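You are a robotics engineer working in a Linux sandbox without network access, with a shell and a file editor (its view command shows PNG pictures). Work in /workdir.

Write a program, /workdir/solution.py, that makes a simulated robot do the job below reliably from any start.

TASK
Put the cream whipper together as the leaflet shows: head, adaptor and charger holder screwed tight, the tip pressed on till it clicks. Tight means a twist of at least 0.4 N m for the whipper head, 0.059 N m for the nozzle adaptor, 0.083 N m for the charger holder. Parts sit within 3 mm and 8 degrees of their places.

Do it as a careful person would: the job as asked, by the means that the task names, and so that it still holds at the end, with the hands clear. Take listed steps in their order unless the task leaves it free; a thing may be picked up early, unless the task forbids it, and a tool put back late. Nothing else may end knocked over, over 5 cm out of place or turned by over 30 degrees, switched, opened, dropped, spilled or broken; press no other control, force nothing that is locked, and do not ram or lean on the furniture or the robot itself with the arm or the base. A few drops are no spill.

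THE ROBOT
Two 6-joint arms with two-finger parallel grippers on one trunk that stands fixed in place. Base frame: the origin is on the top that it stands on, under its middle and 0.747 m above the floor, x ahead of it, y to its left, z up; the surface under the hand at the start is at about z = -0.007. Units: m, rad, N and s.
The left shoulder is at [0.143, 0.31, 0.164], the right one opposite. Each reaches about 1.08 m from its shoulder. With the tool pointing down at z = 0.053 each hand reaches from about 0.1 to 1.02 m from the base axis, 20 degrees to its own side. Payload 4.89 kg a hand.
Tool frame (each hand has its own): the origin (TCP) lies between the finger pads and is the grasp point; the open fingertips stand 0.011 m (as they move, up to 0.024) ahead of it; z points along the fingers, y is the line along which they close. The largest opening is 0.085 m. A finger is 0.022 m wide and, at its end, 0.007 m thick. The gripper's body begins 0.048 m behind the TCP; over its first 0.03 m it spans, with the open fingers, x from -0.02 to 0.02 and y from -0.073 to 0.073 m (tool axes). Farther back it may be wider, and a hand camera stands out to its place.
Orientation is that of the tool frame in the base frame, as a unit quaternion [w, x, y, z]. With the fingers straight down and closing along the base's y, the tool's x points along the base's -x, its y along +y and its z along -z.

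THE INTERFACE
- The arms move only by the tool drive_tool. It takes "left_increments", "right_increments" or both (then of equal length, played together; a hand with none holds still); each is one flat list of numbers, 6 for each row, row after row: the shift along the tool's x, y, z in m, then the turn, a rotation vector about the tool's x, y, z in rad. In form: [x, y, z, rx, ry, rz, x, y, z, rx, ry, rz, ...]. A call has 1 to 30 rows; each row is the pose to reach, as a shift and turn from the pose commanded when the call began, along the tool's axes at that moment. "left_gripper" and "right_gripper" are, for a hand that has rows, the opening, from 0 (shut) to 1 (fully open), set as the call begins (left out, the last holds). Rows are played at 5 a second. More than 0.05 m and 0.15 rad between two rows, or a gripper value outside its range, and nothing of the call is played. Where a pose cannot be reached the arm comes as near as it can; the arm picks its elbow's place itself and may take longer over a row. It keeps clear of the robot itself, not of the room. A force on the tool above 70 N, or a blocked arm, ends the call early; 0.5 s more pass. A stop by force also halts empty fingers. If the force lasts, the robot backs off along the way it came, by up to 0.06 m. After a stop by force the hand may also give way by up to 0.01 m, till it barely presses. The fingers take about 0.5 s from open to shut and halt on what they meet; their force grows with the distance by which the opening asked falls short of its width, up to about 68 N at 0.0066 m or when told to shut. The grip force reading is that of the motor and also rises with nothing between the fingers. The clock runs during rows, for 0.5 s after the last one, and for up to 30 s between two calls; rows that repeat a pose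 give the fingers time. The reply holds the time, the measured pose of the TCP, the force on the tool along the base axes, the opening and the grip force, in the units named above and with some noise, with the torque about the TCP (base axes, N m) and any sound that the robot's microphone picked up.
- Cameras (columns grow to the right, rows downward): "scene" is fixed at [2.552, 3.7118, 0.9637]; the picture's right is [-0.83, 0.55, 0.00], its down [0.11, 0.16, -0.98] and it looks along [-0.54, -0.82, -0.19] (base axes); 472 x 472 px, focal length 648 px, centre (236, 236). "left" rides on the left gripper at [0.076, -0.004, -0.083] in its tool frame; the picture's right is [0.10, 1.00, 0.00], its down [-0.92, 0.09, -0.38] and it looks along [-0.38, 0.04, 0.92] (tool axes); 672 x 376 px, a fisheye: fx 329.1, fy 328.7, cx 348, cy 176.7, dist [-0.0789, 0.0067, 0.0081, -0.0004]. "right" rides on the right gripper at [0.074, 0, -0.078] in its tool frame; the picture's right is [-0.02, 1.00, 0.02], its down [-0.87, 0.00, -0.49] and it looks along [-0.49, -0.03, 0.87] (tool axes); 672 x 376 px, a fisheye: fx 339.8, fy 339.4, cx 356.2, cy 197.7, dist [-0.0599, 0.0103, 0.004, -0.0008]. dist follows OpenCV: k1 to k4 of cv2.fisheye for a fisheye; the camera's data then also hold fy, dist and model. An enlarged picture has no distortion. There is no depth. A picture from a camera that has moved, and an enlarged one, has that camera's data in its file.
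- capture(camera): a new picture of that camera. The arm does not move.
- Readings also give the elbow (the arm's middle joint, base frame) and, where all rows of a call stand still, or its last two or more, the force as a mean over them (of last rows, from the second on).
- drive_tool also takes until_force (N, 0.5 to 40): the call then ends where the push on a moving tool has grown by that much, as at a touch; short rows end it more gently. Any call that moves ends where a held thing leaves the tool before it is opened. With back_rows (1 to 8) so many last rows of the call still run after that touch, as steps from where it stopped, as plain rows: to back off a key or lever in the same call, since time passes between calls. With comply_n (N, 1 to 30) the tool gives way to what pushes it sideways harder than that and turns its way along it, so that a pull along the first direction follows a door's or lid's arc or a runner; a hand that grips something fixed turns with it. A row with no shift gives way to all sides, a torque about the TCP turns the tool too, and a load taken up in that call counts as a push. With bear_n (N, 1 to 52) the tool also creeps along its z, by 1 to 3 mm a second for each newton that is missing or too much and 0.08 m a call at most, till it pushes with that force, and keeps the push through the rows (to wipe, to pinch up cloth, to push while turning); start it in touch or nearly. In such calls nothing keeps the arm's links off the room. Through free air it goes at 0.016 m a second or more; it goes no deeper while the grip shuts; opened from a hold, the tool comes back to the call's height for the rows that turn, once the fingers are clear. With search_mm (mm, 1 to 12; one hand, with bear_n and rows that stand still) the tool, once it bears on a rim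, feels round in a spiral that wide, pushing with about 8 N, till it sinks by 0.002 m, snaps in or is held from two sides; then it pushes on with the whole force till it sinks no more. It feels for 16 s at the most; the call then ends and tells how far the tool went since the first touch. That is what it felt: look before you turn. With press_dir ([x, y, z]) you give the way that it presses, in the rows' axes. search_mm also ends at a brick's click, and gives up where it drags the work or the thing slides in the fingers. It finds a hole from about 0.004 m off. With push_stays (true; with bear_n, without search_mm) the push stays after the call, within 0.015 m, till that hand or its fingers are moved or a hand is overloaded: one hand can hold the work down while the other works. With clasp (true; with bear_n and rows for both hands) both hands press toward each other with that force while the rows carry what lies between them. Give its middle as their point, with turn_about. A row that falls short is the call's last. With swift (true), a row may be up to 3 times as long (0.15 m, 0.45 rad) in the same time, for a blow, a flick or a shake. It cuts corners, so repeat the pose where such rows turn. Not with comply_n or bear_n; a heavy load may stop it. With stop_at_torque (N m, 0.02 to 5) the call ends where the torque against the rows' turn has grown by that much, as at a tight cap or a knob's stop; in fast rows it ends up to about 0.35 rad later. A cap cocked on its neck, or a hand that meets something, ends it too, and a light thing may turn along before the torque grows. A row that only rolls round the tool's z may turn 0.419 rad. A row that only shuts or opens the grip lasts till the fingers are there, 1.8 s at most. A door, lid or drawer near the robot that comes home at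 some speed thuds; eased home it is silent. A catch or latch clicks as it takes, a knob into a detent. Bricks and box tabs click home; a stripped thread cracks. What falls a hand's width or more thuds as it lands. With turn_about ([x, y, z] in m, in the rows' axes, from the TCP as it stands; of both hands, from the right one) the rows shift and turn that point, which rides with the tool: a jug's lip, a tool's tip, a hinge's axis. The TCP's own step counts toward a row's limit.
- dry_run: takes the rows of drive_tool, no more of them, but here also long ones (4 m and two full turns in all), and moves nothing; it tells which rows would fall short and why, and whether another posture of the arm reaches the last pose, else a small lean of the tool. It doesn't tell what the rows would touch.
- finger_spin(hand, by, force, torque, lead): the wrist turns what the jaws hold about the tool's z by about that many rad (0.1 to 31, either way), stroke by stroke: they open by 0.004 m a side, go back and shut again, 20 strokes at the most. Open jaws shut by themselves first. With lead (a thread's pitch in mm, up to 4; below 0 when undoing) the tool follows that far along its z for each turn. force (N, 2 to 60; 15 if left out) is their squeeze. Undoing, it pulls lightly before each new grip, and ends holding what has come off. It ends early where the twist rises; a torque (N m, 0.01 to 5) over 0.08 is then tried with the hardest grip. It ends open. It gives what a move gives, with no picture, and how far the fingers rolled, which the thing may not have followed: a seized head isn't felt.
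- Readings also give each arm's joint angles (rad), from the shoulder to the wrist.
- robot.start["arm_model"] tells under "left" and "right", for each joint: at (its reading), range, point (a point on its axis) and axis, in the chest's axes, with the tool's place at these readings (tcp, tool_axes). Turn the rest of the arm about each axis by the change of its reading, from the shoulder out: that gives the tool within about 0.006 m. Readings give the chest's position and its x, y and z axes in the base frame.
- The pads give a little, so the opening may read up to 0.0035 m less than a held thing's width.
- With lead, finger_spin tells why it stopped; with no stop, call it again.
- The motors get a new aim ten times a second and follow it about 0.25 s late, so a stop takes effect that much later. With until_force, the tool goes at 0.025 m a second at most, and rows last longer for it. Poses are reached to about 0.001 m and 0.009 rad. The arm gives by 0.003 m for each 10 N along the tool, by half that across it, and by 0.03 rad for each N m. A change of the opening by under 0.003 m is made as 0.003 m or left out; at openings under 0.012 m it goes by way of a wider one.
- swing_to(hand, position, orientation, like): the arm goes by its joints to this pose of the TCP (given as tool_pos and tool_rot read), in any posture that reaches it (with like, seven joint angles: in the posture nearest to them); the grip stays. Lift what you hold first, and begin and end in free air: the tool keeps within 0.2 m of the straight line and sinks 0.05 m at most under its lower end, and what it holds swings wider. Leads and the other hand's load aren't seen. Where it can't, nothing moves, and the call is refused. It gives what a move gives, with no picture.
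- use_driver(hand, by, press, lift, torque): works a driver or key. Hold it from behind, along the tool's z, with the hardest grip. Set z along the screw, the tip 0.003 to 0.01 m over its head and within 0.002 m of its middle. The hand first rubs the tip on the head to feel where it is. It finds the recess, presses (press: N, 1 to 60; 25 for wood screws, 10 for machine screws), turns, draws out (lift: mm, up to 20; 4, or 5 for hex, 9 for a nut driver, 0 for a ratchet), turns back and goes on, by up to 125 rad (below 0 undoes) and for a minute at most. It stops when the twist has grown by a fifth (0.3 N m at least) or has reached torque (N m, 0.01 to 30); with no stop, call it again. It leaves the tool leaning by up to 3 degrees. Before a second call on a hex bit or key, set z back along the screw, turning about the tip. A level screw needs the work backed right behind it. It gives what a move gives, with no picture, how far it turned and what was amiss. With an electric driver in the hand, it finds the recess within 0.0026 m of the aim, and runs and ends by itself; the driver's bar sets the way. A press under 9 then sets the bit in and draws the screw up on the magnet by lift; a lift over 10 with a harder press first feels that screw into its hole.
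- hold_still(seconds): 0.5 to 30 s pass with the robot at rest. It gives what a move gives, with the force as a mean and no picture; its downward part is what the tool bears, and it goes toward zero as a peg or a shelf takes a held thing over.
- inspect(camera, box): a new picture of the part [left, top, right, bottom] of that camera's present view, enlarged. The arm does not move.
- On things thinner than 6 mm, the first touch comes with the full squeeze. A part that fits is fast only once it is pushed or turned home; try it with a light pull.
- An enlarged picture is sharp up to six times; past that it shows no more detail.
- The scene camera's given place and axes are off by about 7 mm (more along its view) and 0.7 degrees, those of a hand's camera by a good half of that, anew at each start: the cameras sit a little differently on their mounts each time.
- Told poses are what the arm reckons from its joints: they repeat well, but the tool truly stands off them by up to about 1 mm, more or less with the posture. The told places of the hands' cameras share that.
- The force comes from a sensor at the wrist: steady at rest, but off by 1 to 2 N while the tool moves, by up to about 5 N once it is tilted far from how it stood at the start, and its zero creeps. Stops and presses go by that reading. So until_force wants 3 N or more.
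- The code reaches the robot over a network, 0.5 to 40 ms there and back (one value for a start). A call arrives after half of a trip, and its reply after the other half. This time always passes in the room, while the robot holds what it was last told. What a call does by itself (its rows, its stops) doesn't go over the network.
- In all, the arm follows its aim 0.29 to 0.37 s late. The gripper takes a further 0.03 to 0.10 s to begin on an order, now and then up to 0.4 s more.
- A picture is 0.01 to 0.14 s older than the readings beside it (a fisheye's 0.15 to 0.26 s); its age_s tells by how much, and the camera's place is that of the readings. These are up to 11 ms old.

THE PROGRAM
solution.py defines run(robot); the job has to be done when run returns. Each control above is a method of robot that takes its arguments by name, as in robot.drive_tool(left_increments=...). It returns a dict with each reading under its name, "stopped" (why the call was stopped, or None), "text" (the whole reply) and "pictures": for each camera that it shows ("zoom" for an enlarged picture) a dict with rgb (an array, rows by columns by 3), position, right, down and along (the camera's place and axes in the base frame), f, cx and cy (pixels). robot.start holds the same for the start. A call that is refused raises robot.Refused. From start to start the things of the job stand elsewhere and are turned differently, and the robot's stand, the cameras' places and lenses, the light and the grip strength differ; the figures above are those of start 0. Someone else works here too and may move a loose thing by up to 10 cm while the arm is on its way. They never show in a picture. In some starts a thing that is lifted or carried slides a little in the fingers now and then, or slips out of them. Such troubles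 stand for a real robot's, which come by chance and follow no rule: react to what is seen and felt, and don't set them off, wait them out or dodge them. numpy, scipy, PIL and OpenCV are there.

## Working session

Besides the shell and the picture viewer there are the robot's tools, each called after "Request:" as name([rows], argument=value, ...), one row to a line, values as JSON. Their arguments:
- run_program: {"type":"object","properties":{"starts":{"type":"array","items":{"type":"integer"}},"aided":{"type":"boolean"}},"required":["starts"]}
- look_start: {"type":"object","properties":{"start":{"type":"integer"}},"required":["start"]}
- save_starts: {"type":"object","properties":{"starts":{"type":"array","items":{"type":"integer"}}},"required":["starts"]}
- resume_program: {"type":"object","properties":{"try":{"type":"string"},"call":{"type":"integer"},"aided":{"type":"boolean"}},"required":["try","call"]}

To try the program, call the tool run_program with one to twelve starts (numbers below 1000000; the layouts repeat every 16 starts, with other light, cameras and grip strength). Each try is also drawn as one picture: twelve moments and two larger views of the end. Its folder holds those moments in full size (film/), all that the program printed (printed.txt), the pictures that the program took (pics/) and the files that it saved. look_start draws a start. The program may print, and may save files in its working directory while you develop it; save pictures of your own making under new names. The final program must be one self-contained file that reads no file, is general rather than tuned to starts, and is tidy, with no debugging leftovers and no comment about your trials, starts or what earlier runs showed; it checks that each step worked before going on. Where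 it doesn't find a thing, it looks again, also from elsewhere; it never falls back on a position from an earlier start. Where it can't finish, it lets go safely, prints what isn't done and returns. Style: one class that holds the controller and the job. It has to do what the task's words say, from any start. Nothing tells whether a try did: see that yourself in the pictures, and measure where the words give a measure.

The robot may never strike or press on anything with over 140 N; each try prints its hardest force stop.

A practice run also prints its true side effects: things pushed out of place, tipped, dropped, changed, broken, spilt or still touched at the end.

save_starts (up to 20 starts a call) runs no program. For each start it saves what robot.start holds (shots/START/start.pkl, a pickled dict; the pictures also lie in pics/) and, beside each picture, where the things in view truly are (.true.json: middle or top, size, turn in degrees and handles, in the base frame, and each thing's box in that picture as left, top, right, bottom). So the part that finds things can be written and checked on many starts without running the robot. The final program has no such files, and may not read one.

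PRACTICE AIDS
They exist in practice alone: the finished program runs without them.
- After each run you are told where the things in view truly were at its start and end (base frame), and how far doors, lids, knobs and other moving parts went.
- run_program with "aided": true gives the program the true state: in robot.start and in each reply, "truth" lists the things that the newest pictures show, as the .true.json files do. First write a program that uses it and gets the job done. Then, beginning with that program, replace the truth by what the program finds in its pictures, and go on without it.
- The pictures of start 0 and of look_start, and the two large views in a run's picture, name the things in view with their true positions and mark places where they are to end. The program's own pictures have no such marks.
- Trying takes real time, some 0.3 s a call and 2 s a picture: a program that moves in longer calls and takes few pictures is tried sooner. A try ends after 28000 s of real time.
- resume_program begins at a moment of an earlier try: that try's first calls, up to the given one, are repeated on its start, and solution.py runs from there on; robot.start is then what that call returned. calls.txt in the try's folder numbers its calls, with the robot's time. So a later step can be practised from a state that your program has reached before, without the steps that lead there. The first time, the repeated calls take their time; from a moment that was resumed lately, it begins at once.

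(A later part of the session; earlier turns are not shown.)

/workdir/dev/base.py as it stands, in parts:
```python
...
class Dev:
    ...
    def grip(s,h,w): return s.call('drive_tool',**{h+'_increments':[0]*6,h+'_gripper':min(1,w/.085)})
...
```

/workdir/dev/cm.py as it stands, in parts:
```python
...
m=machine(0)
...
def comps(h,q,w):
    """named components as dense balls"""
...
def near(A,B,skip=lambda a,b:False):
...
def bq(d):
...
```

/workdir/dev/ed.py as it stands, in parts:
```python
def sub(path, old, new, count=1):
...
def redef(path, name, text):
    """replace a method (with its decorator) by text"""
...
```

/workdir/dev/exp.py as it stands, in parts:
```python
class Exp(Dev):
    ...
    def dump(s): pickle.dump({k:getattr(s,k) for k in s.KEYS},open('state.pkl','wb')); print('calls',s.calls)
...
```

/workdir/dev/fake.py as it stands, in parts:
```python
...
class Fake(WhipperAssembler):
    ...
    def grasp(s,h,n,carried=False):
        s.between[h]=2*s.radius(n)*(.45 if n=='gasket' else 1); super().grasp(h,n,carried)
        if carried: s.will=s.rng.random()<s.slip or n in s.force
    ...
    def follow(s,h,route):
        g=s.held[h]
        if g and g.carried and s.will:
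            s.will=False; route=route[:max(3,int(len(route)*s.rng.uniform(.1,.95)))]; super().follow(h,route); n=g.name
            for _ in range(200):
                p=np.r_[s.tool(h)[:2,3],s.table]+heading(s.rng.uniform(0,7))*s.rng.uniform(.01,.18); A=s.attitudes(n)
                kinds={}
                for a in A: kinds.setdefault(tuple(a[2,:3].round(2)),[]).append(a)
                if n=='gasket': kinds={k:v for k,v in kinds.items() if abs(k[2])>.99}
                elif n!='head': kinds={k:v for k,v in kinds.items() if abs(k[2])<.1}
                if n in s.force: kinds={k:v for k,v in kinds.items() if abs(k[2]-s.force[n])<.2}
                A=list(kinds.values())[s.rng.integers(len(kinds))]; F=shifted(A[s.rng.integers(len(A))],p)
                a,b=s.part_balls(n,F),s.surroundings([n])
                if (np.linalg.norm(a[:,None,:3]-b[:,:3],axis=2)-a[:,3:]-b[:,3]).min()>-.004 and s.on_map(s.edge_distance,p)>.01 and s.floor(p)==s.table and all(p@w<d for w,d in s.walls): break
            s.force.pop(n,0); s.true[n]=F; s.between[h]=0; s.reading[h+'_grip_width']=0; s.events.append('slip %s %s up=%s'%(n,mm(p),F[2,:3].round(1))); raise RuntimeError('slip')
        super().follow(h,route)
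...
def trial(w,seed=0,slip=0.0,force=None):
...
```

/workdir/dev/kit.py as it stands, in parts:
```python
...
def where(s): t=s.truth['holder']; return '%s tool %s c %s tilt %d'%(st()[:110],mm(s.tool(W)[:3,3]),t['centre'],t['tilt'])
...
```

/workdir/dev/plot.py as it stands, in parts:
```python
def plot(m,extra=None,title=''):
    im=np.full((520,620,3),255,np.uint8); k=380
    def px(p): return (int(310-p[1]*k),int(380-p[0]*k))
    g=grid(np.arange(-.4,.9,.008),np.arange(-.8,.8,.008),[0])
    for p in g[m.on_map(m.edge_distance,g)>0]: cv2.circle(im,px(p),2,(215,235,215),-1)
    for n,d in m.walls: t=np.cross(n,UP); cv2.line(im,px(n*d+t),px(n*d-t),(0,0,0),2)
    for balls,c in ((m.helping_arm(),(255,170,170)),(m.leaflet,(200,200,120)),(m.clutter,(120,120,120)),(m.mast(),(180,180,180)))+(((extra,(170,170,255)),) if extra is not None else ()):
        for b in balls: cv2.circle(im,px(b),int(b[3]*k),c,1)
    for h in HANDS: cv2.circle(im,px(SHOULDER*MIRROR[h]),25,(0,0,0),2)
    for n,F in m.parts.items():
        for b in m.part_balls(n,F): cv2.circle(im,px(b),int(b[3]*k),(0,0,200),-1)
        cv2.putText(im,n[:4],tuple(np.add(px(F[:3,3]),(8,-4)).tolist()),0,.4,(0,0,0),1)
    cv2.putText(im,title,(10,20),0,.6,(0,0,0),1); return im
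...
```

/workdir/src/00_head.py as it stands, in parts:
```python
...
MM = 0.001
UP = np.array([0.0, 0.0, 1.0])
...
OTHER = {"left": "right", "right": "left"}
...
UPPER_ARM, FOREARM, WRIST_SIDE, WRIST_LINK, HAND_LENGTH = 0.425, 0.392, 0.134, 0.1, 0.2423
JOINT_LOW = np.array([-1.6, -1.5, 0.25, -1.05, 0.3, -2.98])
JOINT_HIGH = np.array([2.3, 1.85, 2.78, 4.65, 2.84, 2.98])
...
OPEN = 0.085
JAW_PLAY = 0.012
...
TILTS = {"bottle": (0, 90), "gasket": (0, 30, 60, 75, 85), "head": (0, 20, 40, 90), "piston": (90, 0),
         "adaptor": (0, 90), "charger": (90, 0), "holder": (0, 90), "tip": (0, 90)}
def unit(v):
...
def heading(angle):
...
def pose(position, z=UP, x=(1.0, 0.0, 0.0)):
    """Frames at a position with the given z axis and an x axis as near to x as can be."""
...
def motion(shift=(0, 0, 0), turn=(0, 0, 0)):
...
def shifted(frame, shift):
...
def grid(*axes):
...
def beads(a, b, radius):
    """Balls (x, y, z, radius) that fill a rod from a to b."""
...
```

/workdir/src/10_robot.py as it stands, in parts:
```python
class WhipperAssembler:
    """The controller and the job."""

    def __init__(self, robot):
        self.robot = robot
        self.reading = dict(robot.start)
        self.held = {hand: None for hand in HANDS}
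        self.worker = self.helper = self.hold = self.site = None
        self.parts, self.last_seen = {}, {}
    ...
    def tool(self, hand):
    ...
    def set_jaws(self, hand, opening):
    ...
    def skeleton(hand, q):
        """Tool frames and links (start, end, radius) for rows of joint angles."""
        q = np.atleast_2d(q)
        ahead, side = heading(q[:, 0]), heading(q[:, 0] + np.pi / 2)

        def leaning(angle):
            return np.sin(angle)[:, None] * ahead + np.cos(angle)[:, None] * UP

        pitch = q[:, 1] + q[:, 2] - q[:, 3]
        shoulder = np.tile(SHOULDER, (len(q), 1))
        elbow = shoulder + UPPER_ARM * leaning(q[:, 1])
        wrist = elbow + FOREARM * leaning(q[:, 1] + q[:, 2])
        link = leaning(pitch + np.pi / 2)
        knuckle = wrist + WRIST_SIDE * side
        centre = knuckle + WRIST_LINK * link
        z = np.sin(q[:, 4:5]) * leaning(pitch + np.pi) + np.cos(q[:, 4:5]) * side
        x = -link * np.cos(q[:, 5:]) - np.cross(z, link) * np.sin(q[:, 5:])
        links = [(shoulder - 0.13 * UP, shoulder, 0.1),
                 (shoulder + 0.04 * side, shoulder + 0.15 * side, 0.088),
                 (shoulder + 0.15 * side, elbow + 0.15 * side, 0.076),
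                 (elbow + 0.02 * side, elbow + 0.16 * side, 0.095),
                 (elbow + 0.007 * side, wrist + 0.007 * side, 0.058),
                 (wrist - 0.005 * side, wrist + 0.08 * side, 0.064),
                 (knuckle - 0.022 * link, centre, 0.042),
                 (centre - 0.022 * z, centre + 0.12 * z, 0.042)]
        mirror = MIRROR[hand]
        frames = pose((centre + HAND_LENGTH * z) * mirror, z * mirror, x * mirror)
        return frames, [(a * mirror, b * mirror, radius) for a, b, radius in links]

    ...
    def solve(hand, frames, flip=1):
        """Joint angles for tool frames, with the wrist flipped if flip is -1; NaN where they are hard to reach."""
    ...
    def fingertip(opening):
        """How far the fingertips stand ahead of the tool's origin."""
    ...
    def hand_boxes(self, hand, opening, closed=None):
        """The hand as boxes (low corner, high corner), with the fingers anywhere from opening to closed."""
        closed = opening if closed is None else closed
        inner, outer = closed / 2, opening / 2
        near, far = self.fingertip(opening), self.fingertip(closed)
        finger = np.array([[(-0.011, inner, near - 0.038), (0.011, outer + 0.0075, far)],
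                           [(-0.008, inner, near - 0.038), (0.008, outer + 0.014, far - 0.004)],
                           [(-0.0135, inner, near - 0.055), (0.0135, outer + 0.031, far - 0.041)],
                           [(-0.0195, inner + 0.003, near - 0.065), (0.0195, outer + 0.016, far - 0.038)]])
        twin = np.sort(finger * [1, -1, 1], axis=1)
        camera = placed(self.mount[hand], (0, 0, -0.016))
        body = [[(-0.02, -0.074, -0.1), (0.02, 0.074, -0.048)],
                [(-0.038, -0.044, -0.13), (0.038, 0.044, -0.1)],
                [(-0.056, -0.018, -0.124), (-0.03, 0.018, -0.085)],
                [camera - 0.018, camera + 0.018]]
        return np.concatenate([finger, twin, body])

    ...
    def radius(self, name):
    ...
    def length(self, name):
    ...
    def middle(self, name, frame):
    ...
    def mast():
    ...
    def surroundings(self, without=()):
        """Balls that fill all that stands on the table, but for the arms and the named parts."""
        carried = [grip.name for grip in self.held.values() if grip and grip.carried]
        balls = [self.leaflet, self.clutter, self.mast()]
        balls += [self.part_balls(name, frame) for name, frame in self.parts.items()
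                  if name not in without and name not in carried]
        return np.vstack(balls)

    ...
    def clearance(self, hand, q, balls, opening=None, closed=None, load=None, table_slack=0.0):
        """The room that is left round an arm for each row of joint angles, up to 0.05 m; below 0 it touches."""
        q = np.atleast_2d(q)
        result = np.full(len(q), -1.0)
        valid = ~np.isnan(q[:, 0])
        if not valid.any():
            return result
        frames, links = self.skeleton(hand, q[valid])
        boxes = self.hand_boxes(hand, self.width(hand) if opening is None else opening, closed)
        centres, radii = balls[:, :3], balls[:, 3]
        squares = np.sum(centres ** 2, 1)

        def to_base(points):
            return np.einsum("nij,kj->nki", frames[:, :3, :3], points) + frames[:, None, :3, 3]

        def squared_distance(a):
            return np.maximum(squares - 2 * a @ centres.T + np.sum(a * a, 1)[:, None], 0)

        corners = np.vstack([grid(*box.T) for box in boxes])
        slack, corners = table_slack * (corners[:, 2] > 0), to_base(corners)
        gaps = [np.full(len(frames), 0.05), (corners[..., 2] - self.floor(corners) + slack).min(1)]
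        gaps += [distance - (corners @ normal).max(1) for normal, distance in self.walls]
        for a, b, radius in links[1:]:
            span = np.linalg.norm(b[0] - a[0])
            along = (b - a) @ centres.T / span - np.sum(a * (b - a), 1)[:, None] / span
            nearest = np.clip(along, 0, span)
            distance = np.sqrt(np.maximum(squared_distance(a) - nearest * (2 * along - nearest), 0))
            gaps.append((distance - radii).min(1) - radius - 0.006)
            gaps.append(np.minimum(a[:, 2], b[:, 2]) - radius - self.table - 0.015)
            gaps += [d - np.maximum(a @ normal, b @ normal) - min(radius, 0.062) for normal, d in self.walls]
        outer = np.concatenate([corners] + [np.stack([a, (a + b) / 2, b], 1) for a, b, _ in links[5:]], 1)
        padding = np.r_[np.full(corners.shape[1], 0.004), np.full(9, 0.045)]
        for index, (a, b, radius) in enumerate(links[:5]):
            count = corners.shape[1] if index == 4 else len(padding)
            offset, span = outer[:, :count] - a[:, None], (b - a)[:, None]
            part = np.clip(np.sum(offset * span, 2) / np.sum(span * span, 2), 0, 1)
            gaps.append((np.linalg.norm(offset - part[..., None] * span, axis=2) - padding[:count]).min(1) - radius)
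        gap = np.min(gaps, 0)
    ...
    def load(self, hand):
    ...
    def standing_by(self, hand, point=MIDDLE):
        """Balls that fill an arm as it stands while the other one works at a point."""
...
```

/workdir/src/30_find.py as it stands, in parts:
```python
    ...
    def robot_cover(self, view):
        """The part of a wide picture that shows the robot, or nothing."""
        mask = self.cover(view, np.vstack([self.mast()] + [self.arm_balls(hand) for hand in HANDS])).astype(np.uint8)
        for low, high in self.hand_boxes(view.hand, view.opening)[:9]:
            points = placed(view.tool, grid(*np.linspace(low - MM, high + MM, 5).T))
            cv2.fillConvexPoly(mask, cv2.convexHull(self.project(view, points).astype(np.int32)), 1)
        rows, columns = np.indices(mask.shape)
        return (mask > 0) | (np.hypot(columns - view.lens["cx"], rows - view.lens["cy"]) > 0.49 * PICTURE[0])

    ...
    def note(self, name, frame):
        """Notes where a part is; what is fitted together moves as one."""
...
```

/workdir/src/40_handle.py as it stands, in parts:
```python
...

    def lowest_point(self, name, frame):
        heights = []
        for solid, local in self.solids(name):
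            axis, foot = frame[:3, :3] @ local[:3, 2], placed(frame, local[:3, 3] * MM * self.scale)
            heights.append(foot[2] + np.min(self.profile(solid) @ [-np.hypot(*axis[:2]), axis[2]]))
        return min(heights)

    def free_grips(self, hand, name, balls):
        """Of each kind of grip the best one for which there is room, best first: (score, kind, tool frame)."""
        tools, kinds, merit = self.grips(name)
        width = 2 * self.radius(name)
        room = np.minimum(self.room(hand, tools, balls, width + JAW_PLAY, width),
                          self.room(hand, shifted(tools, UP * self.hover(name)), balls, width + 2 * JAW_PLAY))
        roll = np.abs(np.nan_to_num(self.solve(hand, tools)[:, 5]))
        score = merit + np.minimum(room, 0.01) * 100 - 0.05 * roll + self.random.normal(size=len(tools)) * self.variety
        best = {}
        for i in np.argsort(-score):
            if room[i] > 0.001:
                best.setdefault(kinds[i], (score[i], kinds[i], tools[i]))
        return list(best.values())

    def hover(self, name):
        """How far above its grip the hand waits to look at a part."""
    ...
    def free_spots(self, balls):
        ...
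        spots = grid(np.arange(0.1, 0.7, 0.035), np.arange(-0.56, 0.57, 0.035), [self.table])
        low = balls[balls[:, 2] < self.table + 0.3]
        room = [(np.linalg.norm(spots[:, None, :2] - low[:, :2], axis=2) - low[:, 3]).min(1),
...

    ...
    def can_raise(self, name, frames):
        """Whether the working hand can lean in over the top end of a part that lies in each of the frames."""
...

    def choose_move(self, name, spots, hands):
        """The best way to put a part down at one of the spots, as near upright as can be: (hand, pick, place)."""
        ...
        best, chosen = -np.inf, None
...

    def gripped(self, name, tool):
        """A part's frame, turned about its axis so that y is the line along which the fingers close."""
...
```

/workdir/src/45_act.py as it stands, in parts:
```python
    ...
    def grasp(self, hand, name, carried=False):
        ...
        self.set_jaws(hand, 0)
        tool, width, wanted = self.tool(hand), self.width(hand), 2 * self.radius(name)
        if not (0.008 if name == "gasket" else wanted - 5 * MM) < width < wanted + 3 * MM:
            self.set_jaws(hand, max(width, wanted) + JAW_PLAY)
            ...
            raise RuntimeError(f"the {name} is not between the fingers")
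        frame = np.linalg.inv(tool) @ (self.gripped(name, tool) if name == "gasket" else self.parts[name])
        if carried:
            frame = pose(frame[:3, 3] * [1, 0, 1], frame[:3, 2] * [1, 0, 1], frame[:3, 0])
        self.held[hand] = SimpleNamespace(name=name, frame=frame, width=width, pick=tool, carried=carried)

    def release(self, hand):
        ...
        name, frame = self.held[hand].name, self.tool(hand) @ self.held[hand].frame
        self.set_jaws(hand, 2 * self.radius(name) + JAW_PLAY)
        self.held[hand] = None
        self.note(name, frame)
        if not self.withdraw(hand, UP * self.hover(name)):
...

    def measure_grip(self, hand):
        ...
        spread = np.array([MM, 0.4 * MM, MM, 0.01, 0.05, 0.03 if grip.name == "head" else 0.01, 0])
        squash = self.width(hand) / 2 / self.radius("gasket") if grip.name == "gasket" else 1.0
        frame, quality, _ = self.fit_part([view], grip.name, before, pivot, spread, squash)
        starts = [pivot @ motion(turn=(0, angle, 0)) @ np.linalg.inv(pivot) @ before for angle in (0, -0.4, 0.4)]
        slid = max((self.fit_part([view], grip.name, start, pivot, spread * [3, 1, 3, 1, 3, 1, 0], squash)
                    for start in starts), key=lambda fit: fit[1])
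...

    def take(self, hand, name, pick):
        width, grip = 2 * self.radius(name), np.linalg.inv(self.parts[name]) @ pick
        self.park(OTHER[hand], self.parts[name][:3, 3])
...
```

View /workdir/dbg/a.png

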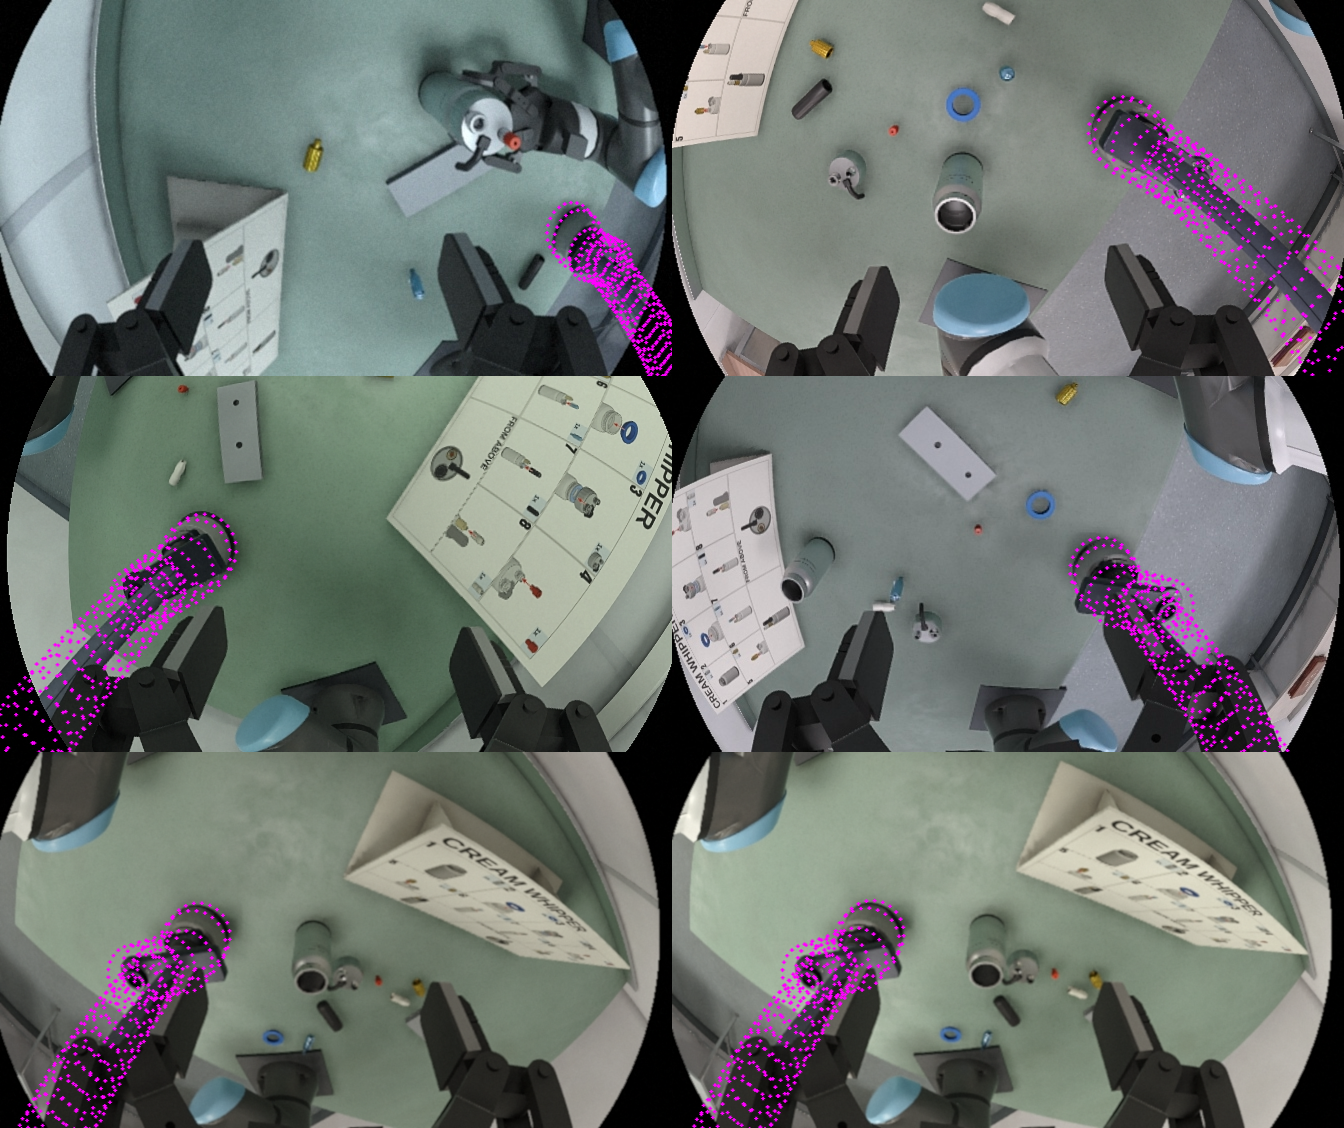

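View /workdir/dbg/b.png

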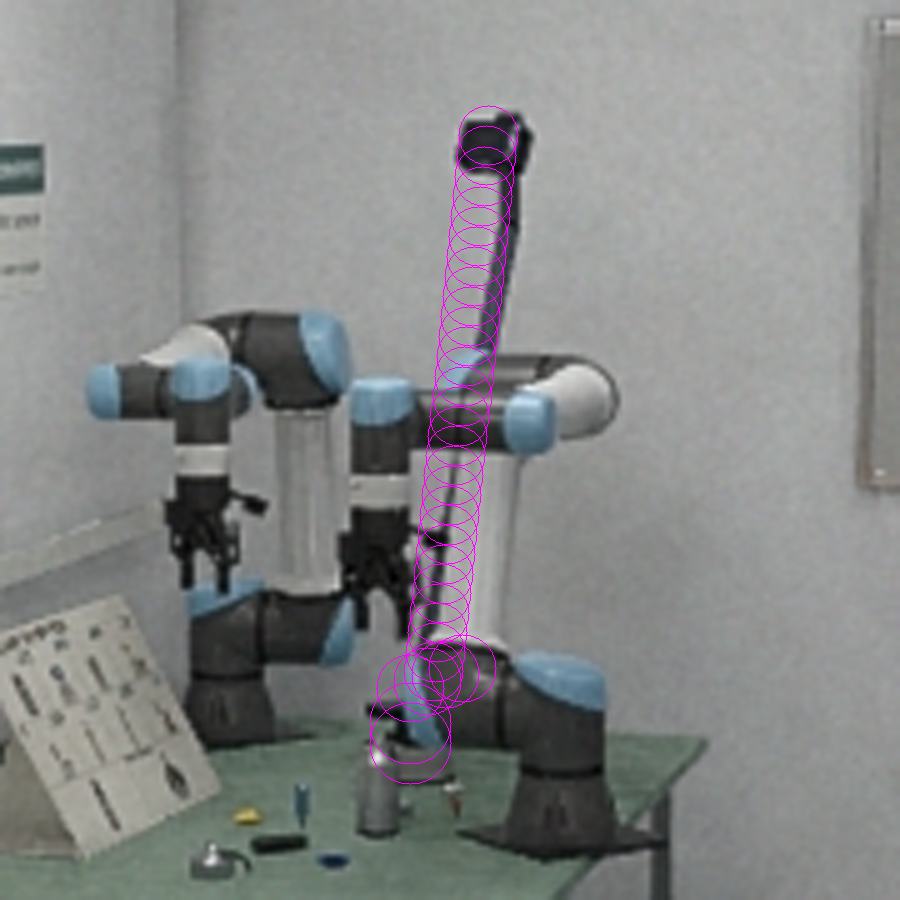

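```bash
cd /workdir/dev && export OMP_NUM_THREADS=1 OPENBLAS_NUM_THREADS=1; cat > /tmp/e.py <<'E'
exec(open('ed.py').read())
redef(R,'mast','')
sub(H,'''class WhipperAssembler:''','''MAST = np.vstack([beads((0, 0, 0), (0, 0, 0.03), 0.057), beads((0, 0, 0.08), (-0.09, 0, 0.1), 0.048),
                  beads((-0.04, 0, 0.1), (-0.13, 0, 0.85), 0.042)])


class WhipperAssembler:''')
sub(R,'balls = [self.leaflet, self.clutter, self.mast()]','balls = [self.leaflet, self.clutter]')
sub(R,'but for the arms and the named parts','but for the robot and the named parts')
sub(R,'''        centres, radii = balls[:, :3], balls[:, 3]
''','''        balls = np.vstack([MAST, balls])
        centres, radii = balls[:, :3], balls[:, 3]
''')
sub(R,'''            gaps.append((distance - radii).min(1) - radius - 0.006)
''','''            distance[:, :len(MAST)] += max(radius - THICKEST, 0)
            gaps.append((distance - radii).min(1) - radius - 0.006)
''')
sub(R,'min(radius, 0.062)','min(radius, THICKEST)')
sub(H,'JOINT_LOW = ','THICKEST = 0.062\nJOINT_LOW = ')
sub(R,'''"""Tool frames and links (start, end, radius) for rows of joint angles."""''','''"""Tool frames and links (start, end, radius that the arms keep clear) for rows of joint angles."""''')
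sub(F,'[self.mast()]','[MAST]')
sub(A,'''        low = balls[balls[:, 2] < self.table + 0.3]''','''        balls = np.vstack([MAST, balls])
        low = balls[balls[:, 2] < self.table + 0.3]''')
E
python3 /tmp/e.py; grep -n "mast" ../src/*.py; sed -i 's/a,b=s.part_balls(n,F),s.surroundings(\[n\])/a,b=s.part_balls(n,F),np.vstack([MAST,s.surroundings([n])])/' fake.py; cat > fk.sh <<'E'
#!/bin/bash
cd /workdir/dev; export OMP_NUM_THREADS=1 OPENBLAS_NUM_THREADS=1
(timeout ${T:-560} python3 fake.py 0 "$@" > /tmp/f0.txt 2>&1 & timeout ${T:-560} python3 fake.py 1 "$@" > /tmp/f1.txt 2>&1; wait)
cat /tmp/f0.txt /tmp/f1.txt | sed 's/relocate<relocate<//g; s/<add\]/]/g; s/067_start//; s/| reloc bottle -> ([^)]*) 1.0//' > /tmp/f.txt
E
chmod +x fk.sh; ./fk.sh 0 0; cut -c1-420 /tmp/f.txt
```

```text
../src/10_robot.py:251:        balls = [self.leaflet, self.clutter, self.mast()]
../src/30_find.py:28:        mask = self.cover(view, np.vstack([self.mast()] + [self.arm_balls(hand) for hand in HANDS])).astype(np.uint8)
Traceback (most recent call last):
  File "/workdir/dev/fake.py", line 80, in <module>
    if i%2==part: trial(w,seed+i,slip,eval(sys.argv[4]) if len(sys.argv)>4 else None)
                  ~~~~~^^^^^^^^^^^^^^^^^^^^^^^^^^^^^^^^^^^^^^^^^^^^^^^^^^^^^^^^^^^^^^
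  File "/workdir/dev/fake.py", line 75, in trial
    m=Fake(w,seed,slip,force); t=time.time(); ok=m.job(); ev=[(k,len(list(g))) for k,g in itertools.groupby(m.events)]
                                                 ~~~~~^^
  File "/workdir/dev/fake.py", line 73, in job
    ok=all(s.persist(s.add,n) for n in PARTS[1:]); return s.persist(s.clear_away) and ok
  File "/workdir/dev/fake.py", line 73, in <genexpr>
    ok=all(s.persist(s.add,n) for n in PARTS[1:]); return s.persist(s.clear_away) and ok
           ~~~~~~~~~^^^^^^^^^
  File "<string>", line 1891, in persist
  File "/workdir/dev/fake.py", line 70, in report
    if not isinstance(e,RuntimeError): raise e
                                       ^^^^^^^
  File "<string>", line 1888, in persist
  File "<string>", line 1839, in add
  File "<string>", line 1543, in arrange
  File "/workdir/dev/fake.py", line 68, in choose_site
    t=time.time(); r=super().choose_site(); s.events.append('site %s %s %.0fs'%(r and s.helper,r and mm(s.site[:2]),time.time()-t)); return r
                     ~~~~~~~~~~~~~~~~~~~^^
  File "<string>", line 1394, in choose_site
  File "<string>", line 399, in surroundings
AttributeError: 'Fake' object has no attribute 'mast'
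Traceback (most recent call last):
  File "/workdir/dev/fake.py", line 80, in <module>
    if i%2==part: trial(w,seed+i,slip,eval(sys.argv[4]) if len(sys.argv)>4 else None)
                  ~~~~~^^^^^^^^^^^^^^^^^^^^^^^^^^^^^^^^^^^^^^^^^^^^^^^^^^^^^^^^^^^^^^
  File "/workdir/dev/fake.py", line 75, in trial
    m=Fake(w,seed,slip,force); t=time.time(); ok=m.job(); ev=[(k,len(list(g))) for k,g in itertools.groupby(m.events)]
                                                 ~~~~~^^
  File "/workdir/dev/fake.py", line 73, in job
    ok=all(s.persist(s.add,n) for n in PARTS[1:]); return s.persist(s.clear_away) and ok
  File "/workdir/dev/fake.py", line 73, in <genexpr>
    ok=all(s.persist(s.add,n) for n in PARTS[1:]); return s.persist(s.clear_away) and ok
           ~~~~~~~~~^^^^^^^^^
  File "<string>", line 1891, in persist
  File "/workdir/dev/fake.py", line 70, in report
    if not isinstance(e,RuntimeError): raise e
                                       ^^^^^^^
  File "<string>", line 1888, in persist
  File "<string>", line 1839, in add
  File "<string>", line 1543, in arrange
  File "/workdir/dev/fake.py", line 68, in choose_site
    t=time.time(); r=super().choose_site(); s.events.append('site %s %s %.0fs'%(r and s.helper,r and mm(s.site[:2]),time.time()-t)); return r
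                     ~~~~~~~~~~~~~~~~~~~^^
  File "<string>", line 1394, in choose_site
  File "<string>", line 399, in surroundings
AttributeError: 'Fake' object has no attribute 'mast'Traceback (most recent call last):
  File "/tmp/e.py", line 3, in <module>
    sub(H,'''class WhipperAssembler:''','''MAST = np.vstack([beads((0, 0, 0), (0, 0, 0.03), 0.057), beads((0, 0, 0.08), (-0.09, 0, 0.1), 0.048),
    ~~~^^^^^^^^^^^^^^^^^^^^^^^^^^^^^^^^^^^^^^^^^^^^^^^^^^^^^^^^^^^^^^^^^^^^^^^^^^^^^^^^^^^^^^^^^^^^^^^^^^^^^^^^^^^^^^^^^^^^^^^^^^^^^^^^^^^^^^^^^
                      beads((-0.04, 0, 0.1), (-0.13, 0, 0.85), 0.042)])
                      ^^^^^^^^^^^^^^^^^^^^^^^^^^^^^^^^^^^^^^^^^^^^^^^^^
    
    
    
    
    class WhipperAssembler:''')
    ^^^^^^^^^^^^^^^^^^^^^^^^^^^
  File "<string>", line 2, in sub
AssertionError: ('/workdir/src/00_head.py', 'class WhipperAssembler:')
```

```bash
cd /workdir/dev && sed -i "/^redef(R,'mast'/d; s/^sub(H,'''class Whipper/sub(R,'''class Whipper/" /tmp/e.py && python3 /tmp/e.py; grep -n "mast" ../src/*.py; sed -i 's/m.mast()/MAST/' plot.py; ./fk.sh 0 0; cut -c1-420 /tmp/f.txt
```

```text
0 0 OK 427 calls 18s | site right (205 -35) 5s  | reloc tip -> (399 147) -0.0 | reloc tip -> (415 245) 1.0
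3 2 OK 432 calls 22s | site left (345 140) 8s  | reloc head -> (135 -35) 1.0 | reloc tip -> (415 -210) 1.0
7 4 OK 377 calls 13s | site left (240 35) 5s 
9 6 OK 405 calls 16s | site left (205 35) 5s  | reloc tip -> (415 -280) 1.0
12 8 FAILED 407 calls 44s | site left (135 -105) 8s  | reloc gasket -> (485 -210) 1.0 | reloc charger | !! no hand can take the charger [bring] | reloc charger | !! no hand can take the charger [bring] | reloc charger | !! no hand can take the charger [bring] | site left (135 -105) 0s | reloc charger | !! no hand can take the charger [bring] | reloc charger | !! no hand can take the charger [bring] | reloc charger | 
96 10 OK 399 calls 16s | site right (205 -35) 5s  | reloc tip -> (415 245) 1.0
99 12 OK 459 calls 25s | site left (345 140) 9s  | reloc head -> (135 -35) 1.0 | reloc tip -> (400 -140) -0.0 | reloc tip -> (240 -70) 1.0
101 14 OK 428 calls 25s | site left (275 0) 11s  | reloc gasket -> (485 -245) 1.0 | reloc tip -> (401 -175) 0.0
103 16 OK 376 calls 14s | site left (240 35) 5s 
105 18 OK 403 calls 18s | site left (205 35) 5s  | reloc tip -> (380 -280) 1.0
108 20 OK 460 calls 60s | site left (135 -105) 14s  | reloc gasket | !! the left arm found no free way [go<take<bring] | reloc gasket | !! the left arm found no free way [go<take<bring] | reloc gasket | !! the right arm found no free way [go<put_down<bring] | site left (135 -105) 4s | reloc gasket -> (450 -210) 1.0 | reloc holder -> (503 -242) 0.0
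1 1 OK 379 calls 15s | site right (450 -105) 7s 
4 3 OK 374 calls 36s | site left (205 35) 27s 
8 5 OK 402 calls 38s | site right (485 -35) 27s  | reloc tip -> (400 252) -0.0
11 7 OK 407 calls 28s | site left (240 35) 13s  | reloc gasket -> (135 -140) 1.0 | UNREACH follow<follow<travel<go | !! the left arm did not get through [follow<follow<travel<go<steady<bring]
14 9 FAILED 569 calls 45s | site left (275 70) 7s  | reloc head -> (205 -35) 1.0 | reloc head -> (205 -70) 1.0 | reloc adaptor -> (225 -63) -0.0 | reloc tip | !! no hand can take the tip [bring] | reloc tip | !! no hand can take the tip [bring] | reloc tip | !! no hand can take the tip [bring] | site left (275 70) 1s | reloc tip | !! no hand can take the tip [bring] | reloc tip | !! no hand can take the tip [bring] |
98 11 OK 404 calls 18s | site right (380 -210) 9s  | reloc tip -> (170 -0) 1.0
100 13 OK 371 calls 35s | site right (485 48) 25s | reloc adaptor -> (237 19) 0.0
102 15 OK 403 calls 21s | site left (205 35) 8s  | reloc tip -> (405 -192) -0.0
104 17 OK 396 calls 35s | site right (485 0) 25s  | reloc adaptor -> (208 55) -0.0
107 19 OK 404 calls 24s | site left (240 35) 12s  | reloc gasket -> (135 -140) 1.0
110 21 FAILED 572 calls 36s | site left (275 70) 4s  | reloc head -> (205 -35) 1.0 | reloc head -> (205 -70) 1.0 | reloc tip | !! no hand can take the tip [bring] | reloc tip | !! no hand can take the tip [bring] | reloc tip | !! no hand can take the tip [bring] | site left (275 70) 0s | reloc tip | !! no hand can take the tip [bring] | reloc tip | !! no hand can take the tip [bring] | reloc tip | !! no hand can take
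```

```bash
cd /workdir/dev && export OMP_NUM_THREADS=1 OPENBLAS_NUM_THREADS=1; cat > /tmp/a.py <<'E'
exec(open('cm.py').read())
rows=[]
for d in D:
    h=d['hand']; m.mount=d['mount']
    if d['i'] is not None and d['i']<8: continue
    q=d['Q'][-1] if d['i'] is None else bq(d)
    A=comps(h,q,d['w']); B={'o'+k:v for k,v in comps(OTHER[h],d['other'],d['wo']).items()}
    for k in ('L0','L1','L2','L3'): B['s'+k]=A[k]
    B['mast']=MAST[MAST[:,2]<.2]
    r=near({k:v for k,v in A.items() if k not in('L0','L1')},B,lambda a,b:b[0]=='s' and a in('L2','L3','L4') or (a=='L5' and b=='sL3'))
    rows.append((d['why'],r))
pickle.dump(rows,open('/tmp/rows.pkl','wb'))
E
time python3 - < /tmp/a.py; cat > /tmp/b.py <<'E'
import pickle,collections,numpy as np
rows=pickle.load(open('/tmp/rows.pkl','rb'))
for tgt in ('oL0','oL1','oL2','sL0','sL1'):
  for a in ('fing','body','base','plug','cam','L7','L6','L5'):
    stop=[(round(r[0][0]*1e3),round(r[0][3][2]*1e3),round((r[[x[2]!=tgt for x in r].index(True)][0])*1e3)) for w,r in rows if w and r[0][1:3]==(a,tgt)]
    ok=sorted((round(x[0]*1e3),round(x[3][2]*1e3)) for w,r in rows for x in r if x[1:3]==(a,tgt))[:4]
    if stop or ok[0][0]<10: print(tgt,a,'stops',np.percentile([s[0] for s in stop],[0,25,50,75,100]) if stop else '',len(stop),sorted(stop)[-4:],'deepest ok',ok)
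E
python3 /tmp/b.py
```

```text
oL0 fing stops [-22. -22. -22. -22. -22.] 1 [(-22, 178, 15)] deepest ok [(-22, 178), (6, 174), (10, 9), (21, 143)]
oL1 fing stops [-14. -14. -14. -14. -14.] 1 [(-14, 174, 0)] deepest ok [(-14, 174), (9, 96), (10, 101), (14, 200)]
oL1 body stops [-23. -22. -21. -19. -17.] 3 [(-23, 125, -11), (-21, 145, -9), (-17, 198, -15)] deepest ok [(-27, 154), (-23, 125), (-21, 145), (-17, 198)]
oL1 base stops  0 [] deepest ok [(-18, 162), (0, 117), (8, 117), (31, 250)]
oL1 cam stops  0 [] deepest ok [(-14, 128), (-2, 86), (13, 249), (35, 226)]
oL1 L7 stops  0 [] deepest ok [(2, 154), (15, 117), (19, 79), (44, 272)]
oL2 fing stops [-43.  -30.5 -18.   -9.5   8. ] 16 [(-2, 478, 0), (-1, 517, -1), (6, 527, 9), (8, 497, 9)] deepest ok [(-43, 352), (-41, 344), (-40, 402), (-37, 332)]
oL2 body stops [-44.   -32.5  -29.5  -27.25 -22.  ] 6 [(-31, 447, 10), (-28, 459, -9), (-27, 447, -2), (-22, 504, -9)] deepest ok [(-57, 424), (-49, 392), (-46, 355), (-46, 447)]
oL2 base stops  0 [] deepest ok [(-32, 355), (-29, 351), (-25, 284), (-13, 425)]
oL2 plug stops  0 [] deepest ok [(-28, 430), (-18, 321), (-11, 334), (-8, 265)]
oL2 cam stops [-50.   -40.   -24.5  -11.25  -5.  ] 10 [(-12, 465, 4), (-11, 506, 0), (-7, 484, 4), (-5, 474, -5)] deepest ok [(-51, 318), (-50, 436), (-45, 329), (-45, 438)]
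oL2 L7 stops  0 [] deepest ok [(-17, 376), (-10, 301), (-9, 363), (-3, 422)]
oL2 L6 stops  0 [] deepest ok [(-2, 419), (-1, 493), (2, 610), (6, 623)]
sL0 fing stops [-33.   -17.25  -8.5   -1.     4.  ] 36 [(1, 35, 19), (3, 29, 9), (3, 54, 7), (4, 73, 35)] deepest ok [(-33, 94), (-29, 101), (-28, 94), (-26, 106)]
sL0 body stops [-4. -4. -4. -4. -4.] 1 [(-4, 129, -2)] deepest ok [(-26, 162), (-23, 184), (-19, 166), (-16, 156)]
sL0 plug stops  0 [] deepest ok [(3, 185), (25, 259), (27, 155), (27, 223)]
sL0 cam stops  0 [] deepest ok [(-19, 186), (-11, 225), (-10, 82), (-10, 183)]
sL0 L5 stops  0 [] deepest ok [(-7, 251), (-2, 108), (0, 309), (1, 323)]
sL1 fing stops [-30.   -13.75  -8.    -5.     1.  ] 86 [(-1, 178, 3), (0, 175, 12), (0, 218, 5), (1, 120, 13)] deepest ok [(-30, 132), (-24, 114), (-24, 171), (-23, 145)]
sL1 body stops [-31. -21. -17. -12.  -3.] 43 [(-6, 201, 6), (-5, 112, -2), (-5, 115, 7), (-3, 144, 10)] deepest ok [(-35, 153), (-31, 178), (-30, 200), (-28, 179)]
sL1 base stops  0 [] deepest ok [(-12, 179), (-11, 200), (-8, 193), (-7, 171)]
sL1 plug stops [-12.  -9.  -6.  -6.  -6.] 3 [(-12, 123, 0), (-6, 163, 6), (-6, 185, 6)] deepest ok [(-12, 123), (-6, 163), (-6, 185), (-3, 153)]
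sL1 cam stops [-36.  -23.  -20.5 -17.  -10. ] 38 [(-15, 211, -9), (-13, 149, 3), (-13, 215, -6), (-10, 167, 2)] deepest ok [(-36, 176), (-34, 176), (-29, 166), (-29, 193)]
sL1 L7 stops  0 [] deepest ok [(7, 199), (10, 122), (10, 229), (11, 197)]
sL1 L5 stops  0 [] deepest ok [(5, 251), (12, 309), (13, 323), (19, 108)]
real	1m12.835s
user	1m6.546s
sys	0m6.275s
```

```bash
cd /workdir/dev && cat > /tmp/e.py <<'E'
exec(open('ed.py').read())
sub(A,'''    def lowest_point(''','''    def end_grips(self, name):
        """As grips, but with the fingers on the two ends of a lying part: for where there is no room beside it."""
        frame, axis = self.parts[name], self.parts[name][:3, 2]
        kinds = grid(np.radians(np.arange(-45, 46, 15)), [0, -7 * MM, 7 * MM])
        kind, sign = grid(np.arange(len(kinds)), (1, -1)).T
        lean, offset = kinds[kind.astype(int)].T
        side = unit(np.cross(axis, UP))
        along = np.outer(np.sin(lean), side) - np.outer(np.cos(lean), np.cross(side, axis))
        front = self.middle(name, frame) + np.outer(offset, side)
        front[:, 2] = self.lowest_point(name, frame) + 2 * MM + 0.011 * np.abs(np.sin(lean)) + 0.03 * abs(axis[2])
        tools = pose(front - self.fingertip(self.length(name)) * along, along, np.cross(np.outer(sign, axis), along))
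        return tools, kind, -2 - np.abs(lean) - 60 * np.abs(offset)

    def lengthwise(self, name, tool):
        return abs(tool[:3, 1] @ self.parts[name][:3, 2]) > 0.7

    def span(self, name, tool):
        """How wide a part is between the fingers."""
        return self.length(name) if self.lengthwise(name, tool) else 2 * self.radius(name)

    def lowest_point(''')
redef(A,'free_grips','''
    def free_grips(self, hand, name, balls, by_ends=False):
        """Of each kind of grip the best one for which there is room, best first: (score, kind, tool frame)."""
        tools, kinds, merit = self.end_grips(name) if by_ends else self.grips(name)
        width = self.length(name) if by_ends else 2 * self.radius(name)
        room = np.minimum(self.room(hand, tools, balls, width + JAW_PLAY, width),
                          self.room(hand, shifted(tools, UP * self.hover(name)), balls, width + 2 * JAW_PLAY))
        roll = np.abs(np.nan_to_num(self.solve(hand, tools)[:, 5]))
        score = merit + np.minimum(room, 0.01) * 100 - 0.05 * roll + self.random.normal(size=len(tools)) * self.variety
        best = {}
        for i in np.argsort(-score):
            if room[i] > 0.001:
                best.setdefault(kinds[i], (score[i], kinds[i], tools[i]))
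        return list(best.values())
''')
redef(A,'choose_move','''
    def turns(self, name, pick):
        """The ways to turn a gripped part before it is put down at the origin: (cost, motion)."""
        frame = self.parts[name]
        found = [(4, np.eye(4))]
        if not self.lengthwise(name, pick):
            tilts = np.append(np.radians(TILTS[name]), np.arccos(np.clip(frame[2, 2], -1, 1)))
            upright = np.linalg.inv(self.gripped(name, pick))
            found = [(rank + 3 * (tilt > 1.5 and rank > 0), motion(turn=(0, angle, 0)) @ upright)
                     for rank, tilt in enumerate(tilts) for angle in {tilt, -tilt}]
        return [(cost, shifted(turn, -np.r_[self.middle(name, turn @ frame)[:2], self.lowest_point(name, turn @ frame)]))
                for cost, turn in found if (turn @ pick)[2, 2] < 0.01]

    def choose_move(self, name, spots, hands):
        """The best way to put a part down at one of the spots, as near upright as can be: (hand, pick, place)."""
        frame = self.parts[name]
        spot, bearing = grid(np.arange(len(spots)), np.radians(np.arange(0, 360, 20))).T
        stands = pose(spots[spot.astype(int)], UP, heading(bearing))
        best, chosen = -np.inf, None
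        for hand in hands:
            balls = np.vstack([self.surroundings([name]), self.standing_by(OTHER[hand], frame[:3, 3])])
            grips = self.free_grips(hand, name, balls)
            if abs(frame[2, 2]) < 0.3 and name not in ("bottle", "head"):
                grips += self.free_grips(hand, name, balls, by_ends=True)
            options = [(score - cost, pick, turn) for score, _, pick in grips for cost, turn in self.turns(name, pick)]
            for score, pick, turn in sorted(options, key=lambda option: -option[0]):
                if score < best + 0.1:
                    break
                places, width = stands @ turn @ pick, self.span(name, pick)
                there = self.solve(hand, places)
                room = np.minimum(self.clearance(hand, there, balls, width + JAW_PLAY, width, table_slack=0.002),
                                  self.room(hand, shifted(places, UP * self.hover(name)), balls, width + JAW_PLAY))
                effort = np.abs(there - self.solve(hand, pick)).max(1) + np.abs(there[:, 4] - np.pi / 2)
                total = np.where(room > 0.001, score + 100 * np.minimum(room - 0.01, 0) - 0.08 * effort, -np.inf)
                if abs((turn @ frame)[2, 2]) < 0.3 and name != "gasket" and self.hold is not None:
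                    total -= 1.5 * ~self.can_raise(name, stands @ turn @ frame)
                if total.max() > best:
                    best, chosen = total.max(), (hand, pick, places[np.argmax(total)])
        return chosen
''')
sub(R,'''        closed = opening if closed is None else closed
''','''        opening = min(opening, OPEN)
        closed = opening if closed is None else closed
''')
sub(C,'''        tool, width, wanted = self.tool(hand), self.width(hand), 2 * self.radius(name)
        if not (0.008 if name == "gasket" else wanted - 5 * MM) < width < wanted + 3 * MM:''','''        tool, width = self.tool(hand), self.width(hand)
        wanted, across = self.span(name, tool), not self.lengthwise(name, tool)
        if not (0.2 * wanted if name == "gasket" else wanted - 5 * MM) < width < wanted + 3 * MM:''')
sub(C,'''(self.gripped(name, tool) if name == "gasket" else self.parts[name])
        if carried:''','''(self.gripped(name, tool) if name == "gasket" and across else self.parts[name])
        if carried and across:''')
sub(C,'''self.held[hand] = SimpleNamespace(name=name, frame=frame, width=width, pick=tool, carried=carried)''','''self.held[hand] = SimpleNamespace(name=name, frame=frame, width=width, span=wanted, pick=tool, carried=carried,
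                                          squash=width / wanted if name == "gasket" and across else 1.0)''')
sub(C,'''        self.set_jaws(hand, 2 * self.radius(name) + JAW_PLAY)
        self.held[hand] = None
        self.note(name, frame)''','''        self.set_jaws(hand, self.held[hand].span + JAW_PLAY)
        self.held[hand] = None
        self.note(name, frame)''')
sub(C,'''        squash = self.width(hand) / 2 / self.radius("gasket") if grip.name == "gasket" else 1.0
''','')
sub(C,'pivot, spread, squash)','pivot, spread, grip.squash)'); sub(C,'3, 1, 0], squash)','3, 1, 0], grip.squash)')
sub(C,'width, grip = 2 * self.radius(name), np.linalg.inv','width, grip = self.span(name, pick), np.linalg.inv')
sub('fake.py',"s.between[h]=2*s.radius(n)*","s.between[h]=s.span(n,s.tool(h))*")
E
python3 /tmp/e.py; cat > /tmp/a.py <<'E'
exec(open('fake.py').read().split("if __name__")[0])
for w in ('12','14','067_start110'): trial(w)
E
export OMP_NUM_THREADS=1 OPENBLAS_NUM_THREADS=1; python3 - < /tmp/a.py | sed 's/relocate<relocate<//g; s/<add\]/]/g' | cut -c1-900
```

```text
Traceback (most recent call last):
  File "<stdin>", line 2, in <module>
  File "<string>", line 75, in trial
  File "<string>", line 73, in job
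  File "<string>", line 73, in <genexpr>
  File "<string>", line 1930, in persist
  File "<string>", line 70, in report
  File "<string>", line 1927, in persist
  File "<string>", line 1885, in add
  File "<string>", line 1792, in fasten
  File "<string>", line 1779, in screw
  File "<string>", line 1689, in wind_down
  File "<string>", line 262, in turn
  File "<string>", line 211, in drive
  File "<string>", line 27, in call
TypeError: unsupported operand type(s) for +: 'method' and 'int'
```

```bash
cd /workdir/dev && sed -i 's/def turns(/def ways_down(/; s/self.turns(name, pick)/self.ways_down(name, pick)/' ../src/40_handle.py; export OMP_NUM_THREADS=1 OPENBLAS_NUM_THREADS=1; python3 - < /tmp/a.py | sed 's/relocate<relocate<//g; s/<add\]/]/g' | cut -c1-900
```

```text
12 0 OK 464 calls 23s | site left (135 -105) 7s | reloc bottle -> (135 -105) 1.0 | reloc gasket -> (485 -210) 1.0 | reloc charger -> (533 -274) 0.0 | reloc tip -> (310 -175) 1.0
14 0 OK 482 calls 22s | site left (275 70) 6s | reloc bottle -> (275 70) 1.0 | reloc head -> (205 -35) 1.0 | reloc head -> (205 -70) 1.0 | reloc adaptor -> (225 -63) -0.0 | reloc tip -> (79 -134) -0.0
067_start110 0 OK 459 calls 19s | site left (275 70) 5s | reloc bottle -> (275 70) 1.0 | reloc head -> (205 -35) 1.0 | reloc head -> (205 -70) 1.0 | reloc tip -> (226 -180) 0.0
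```

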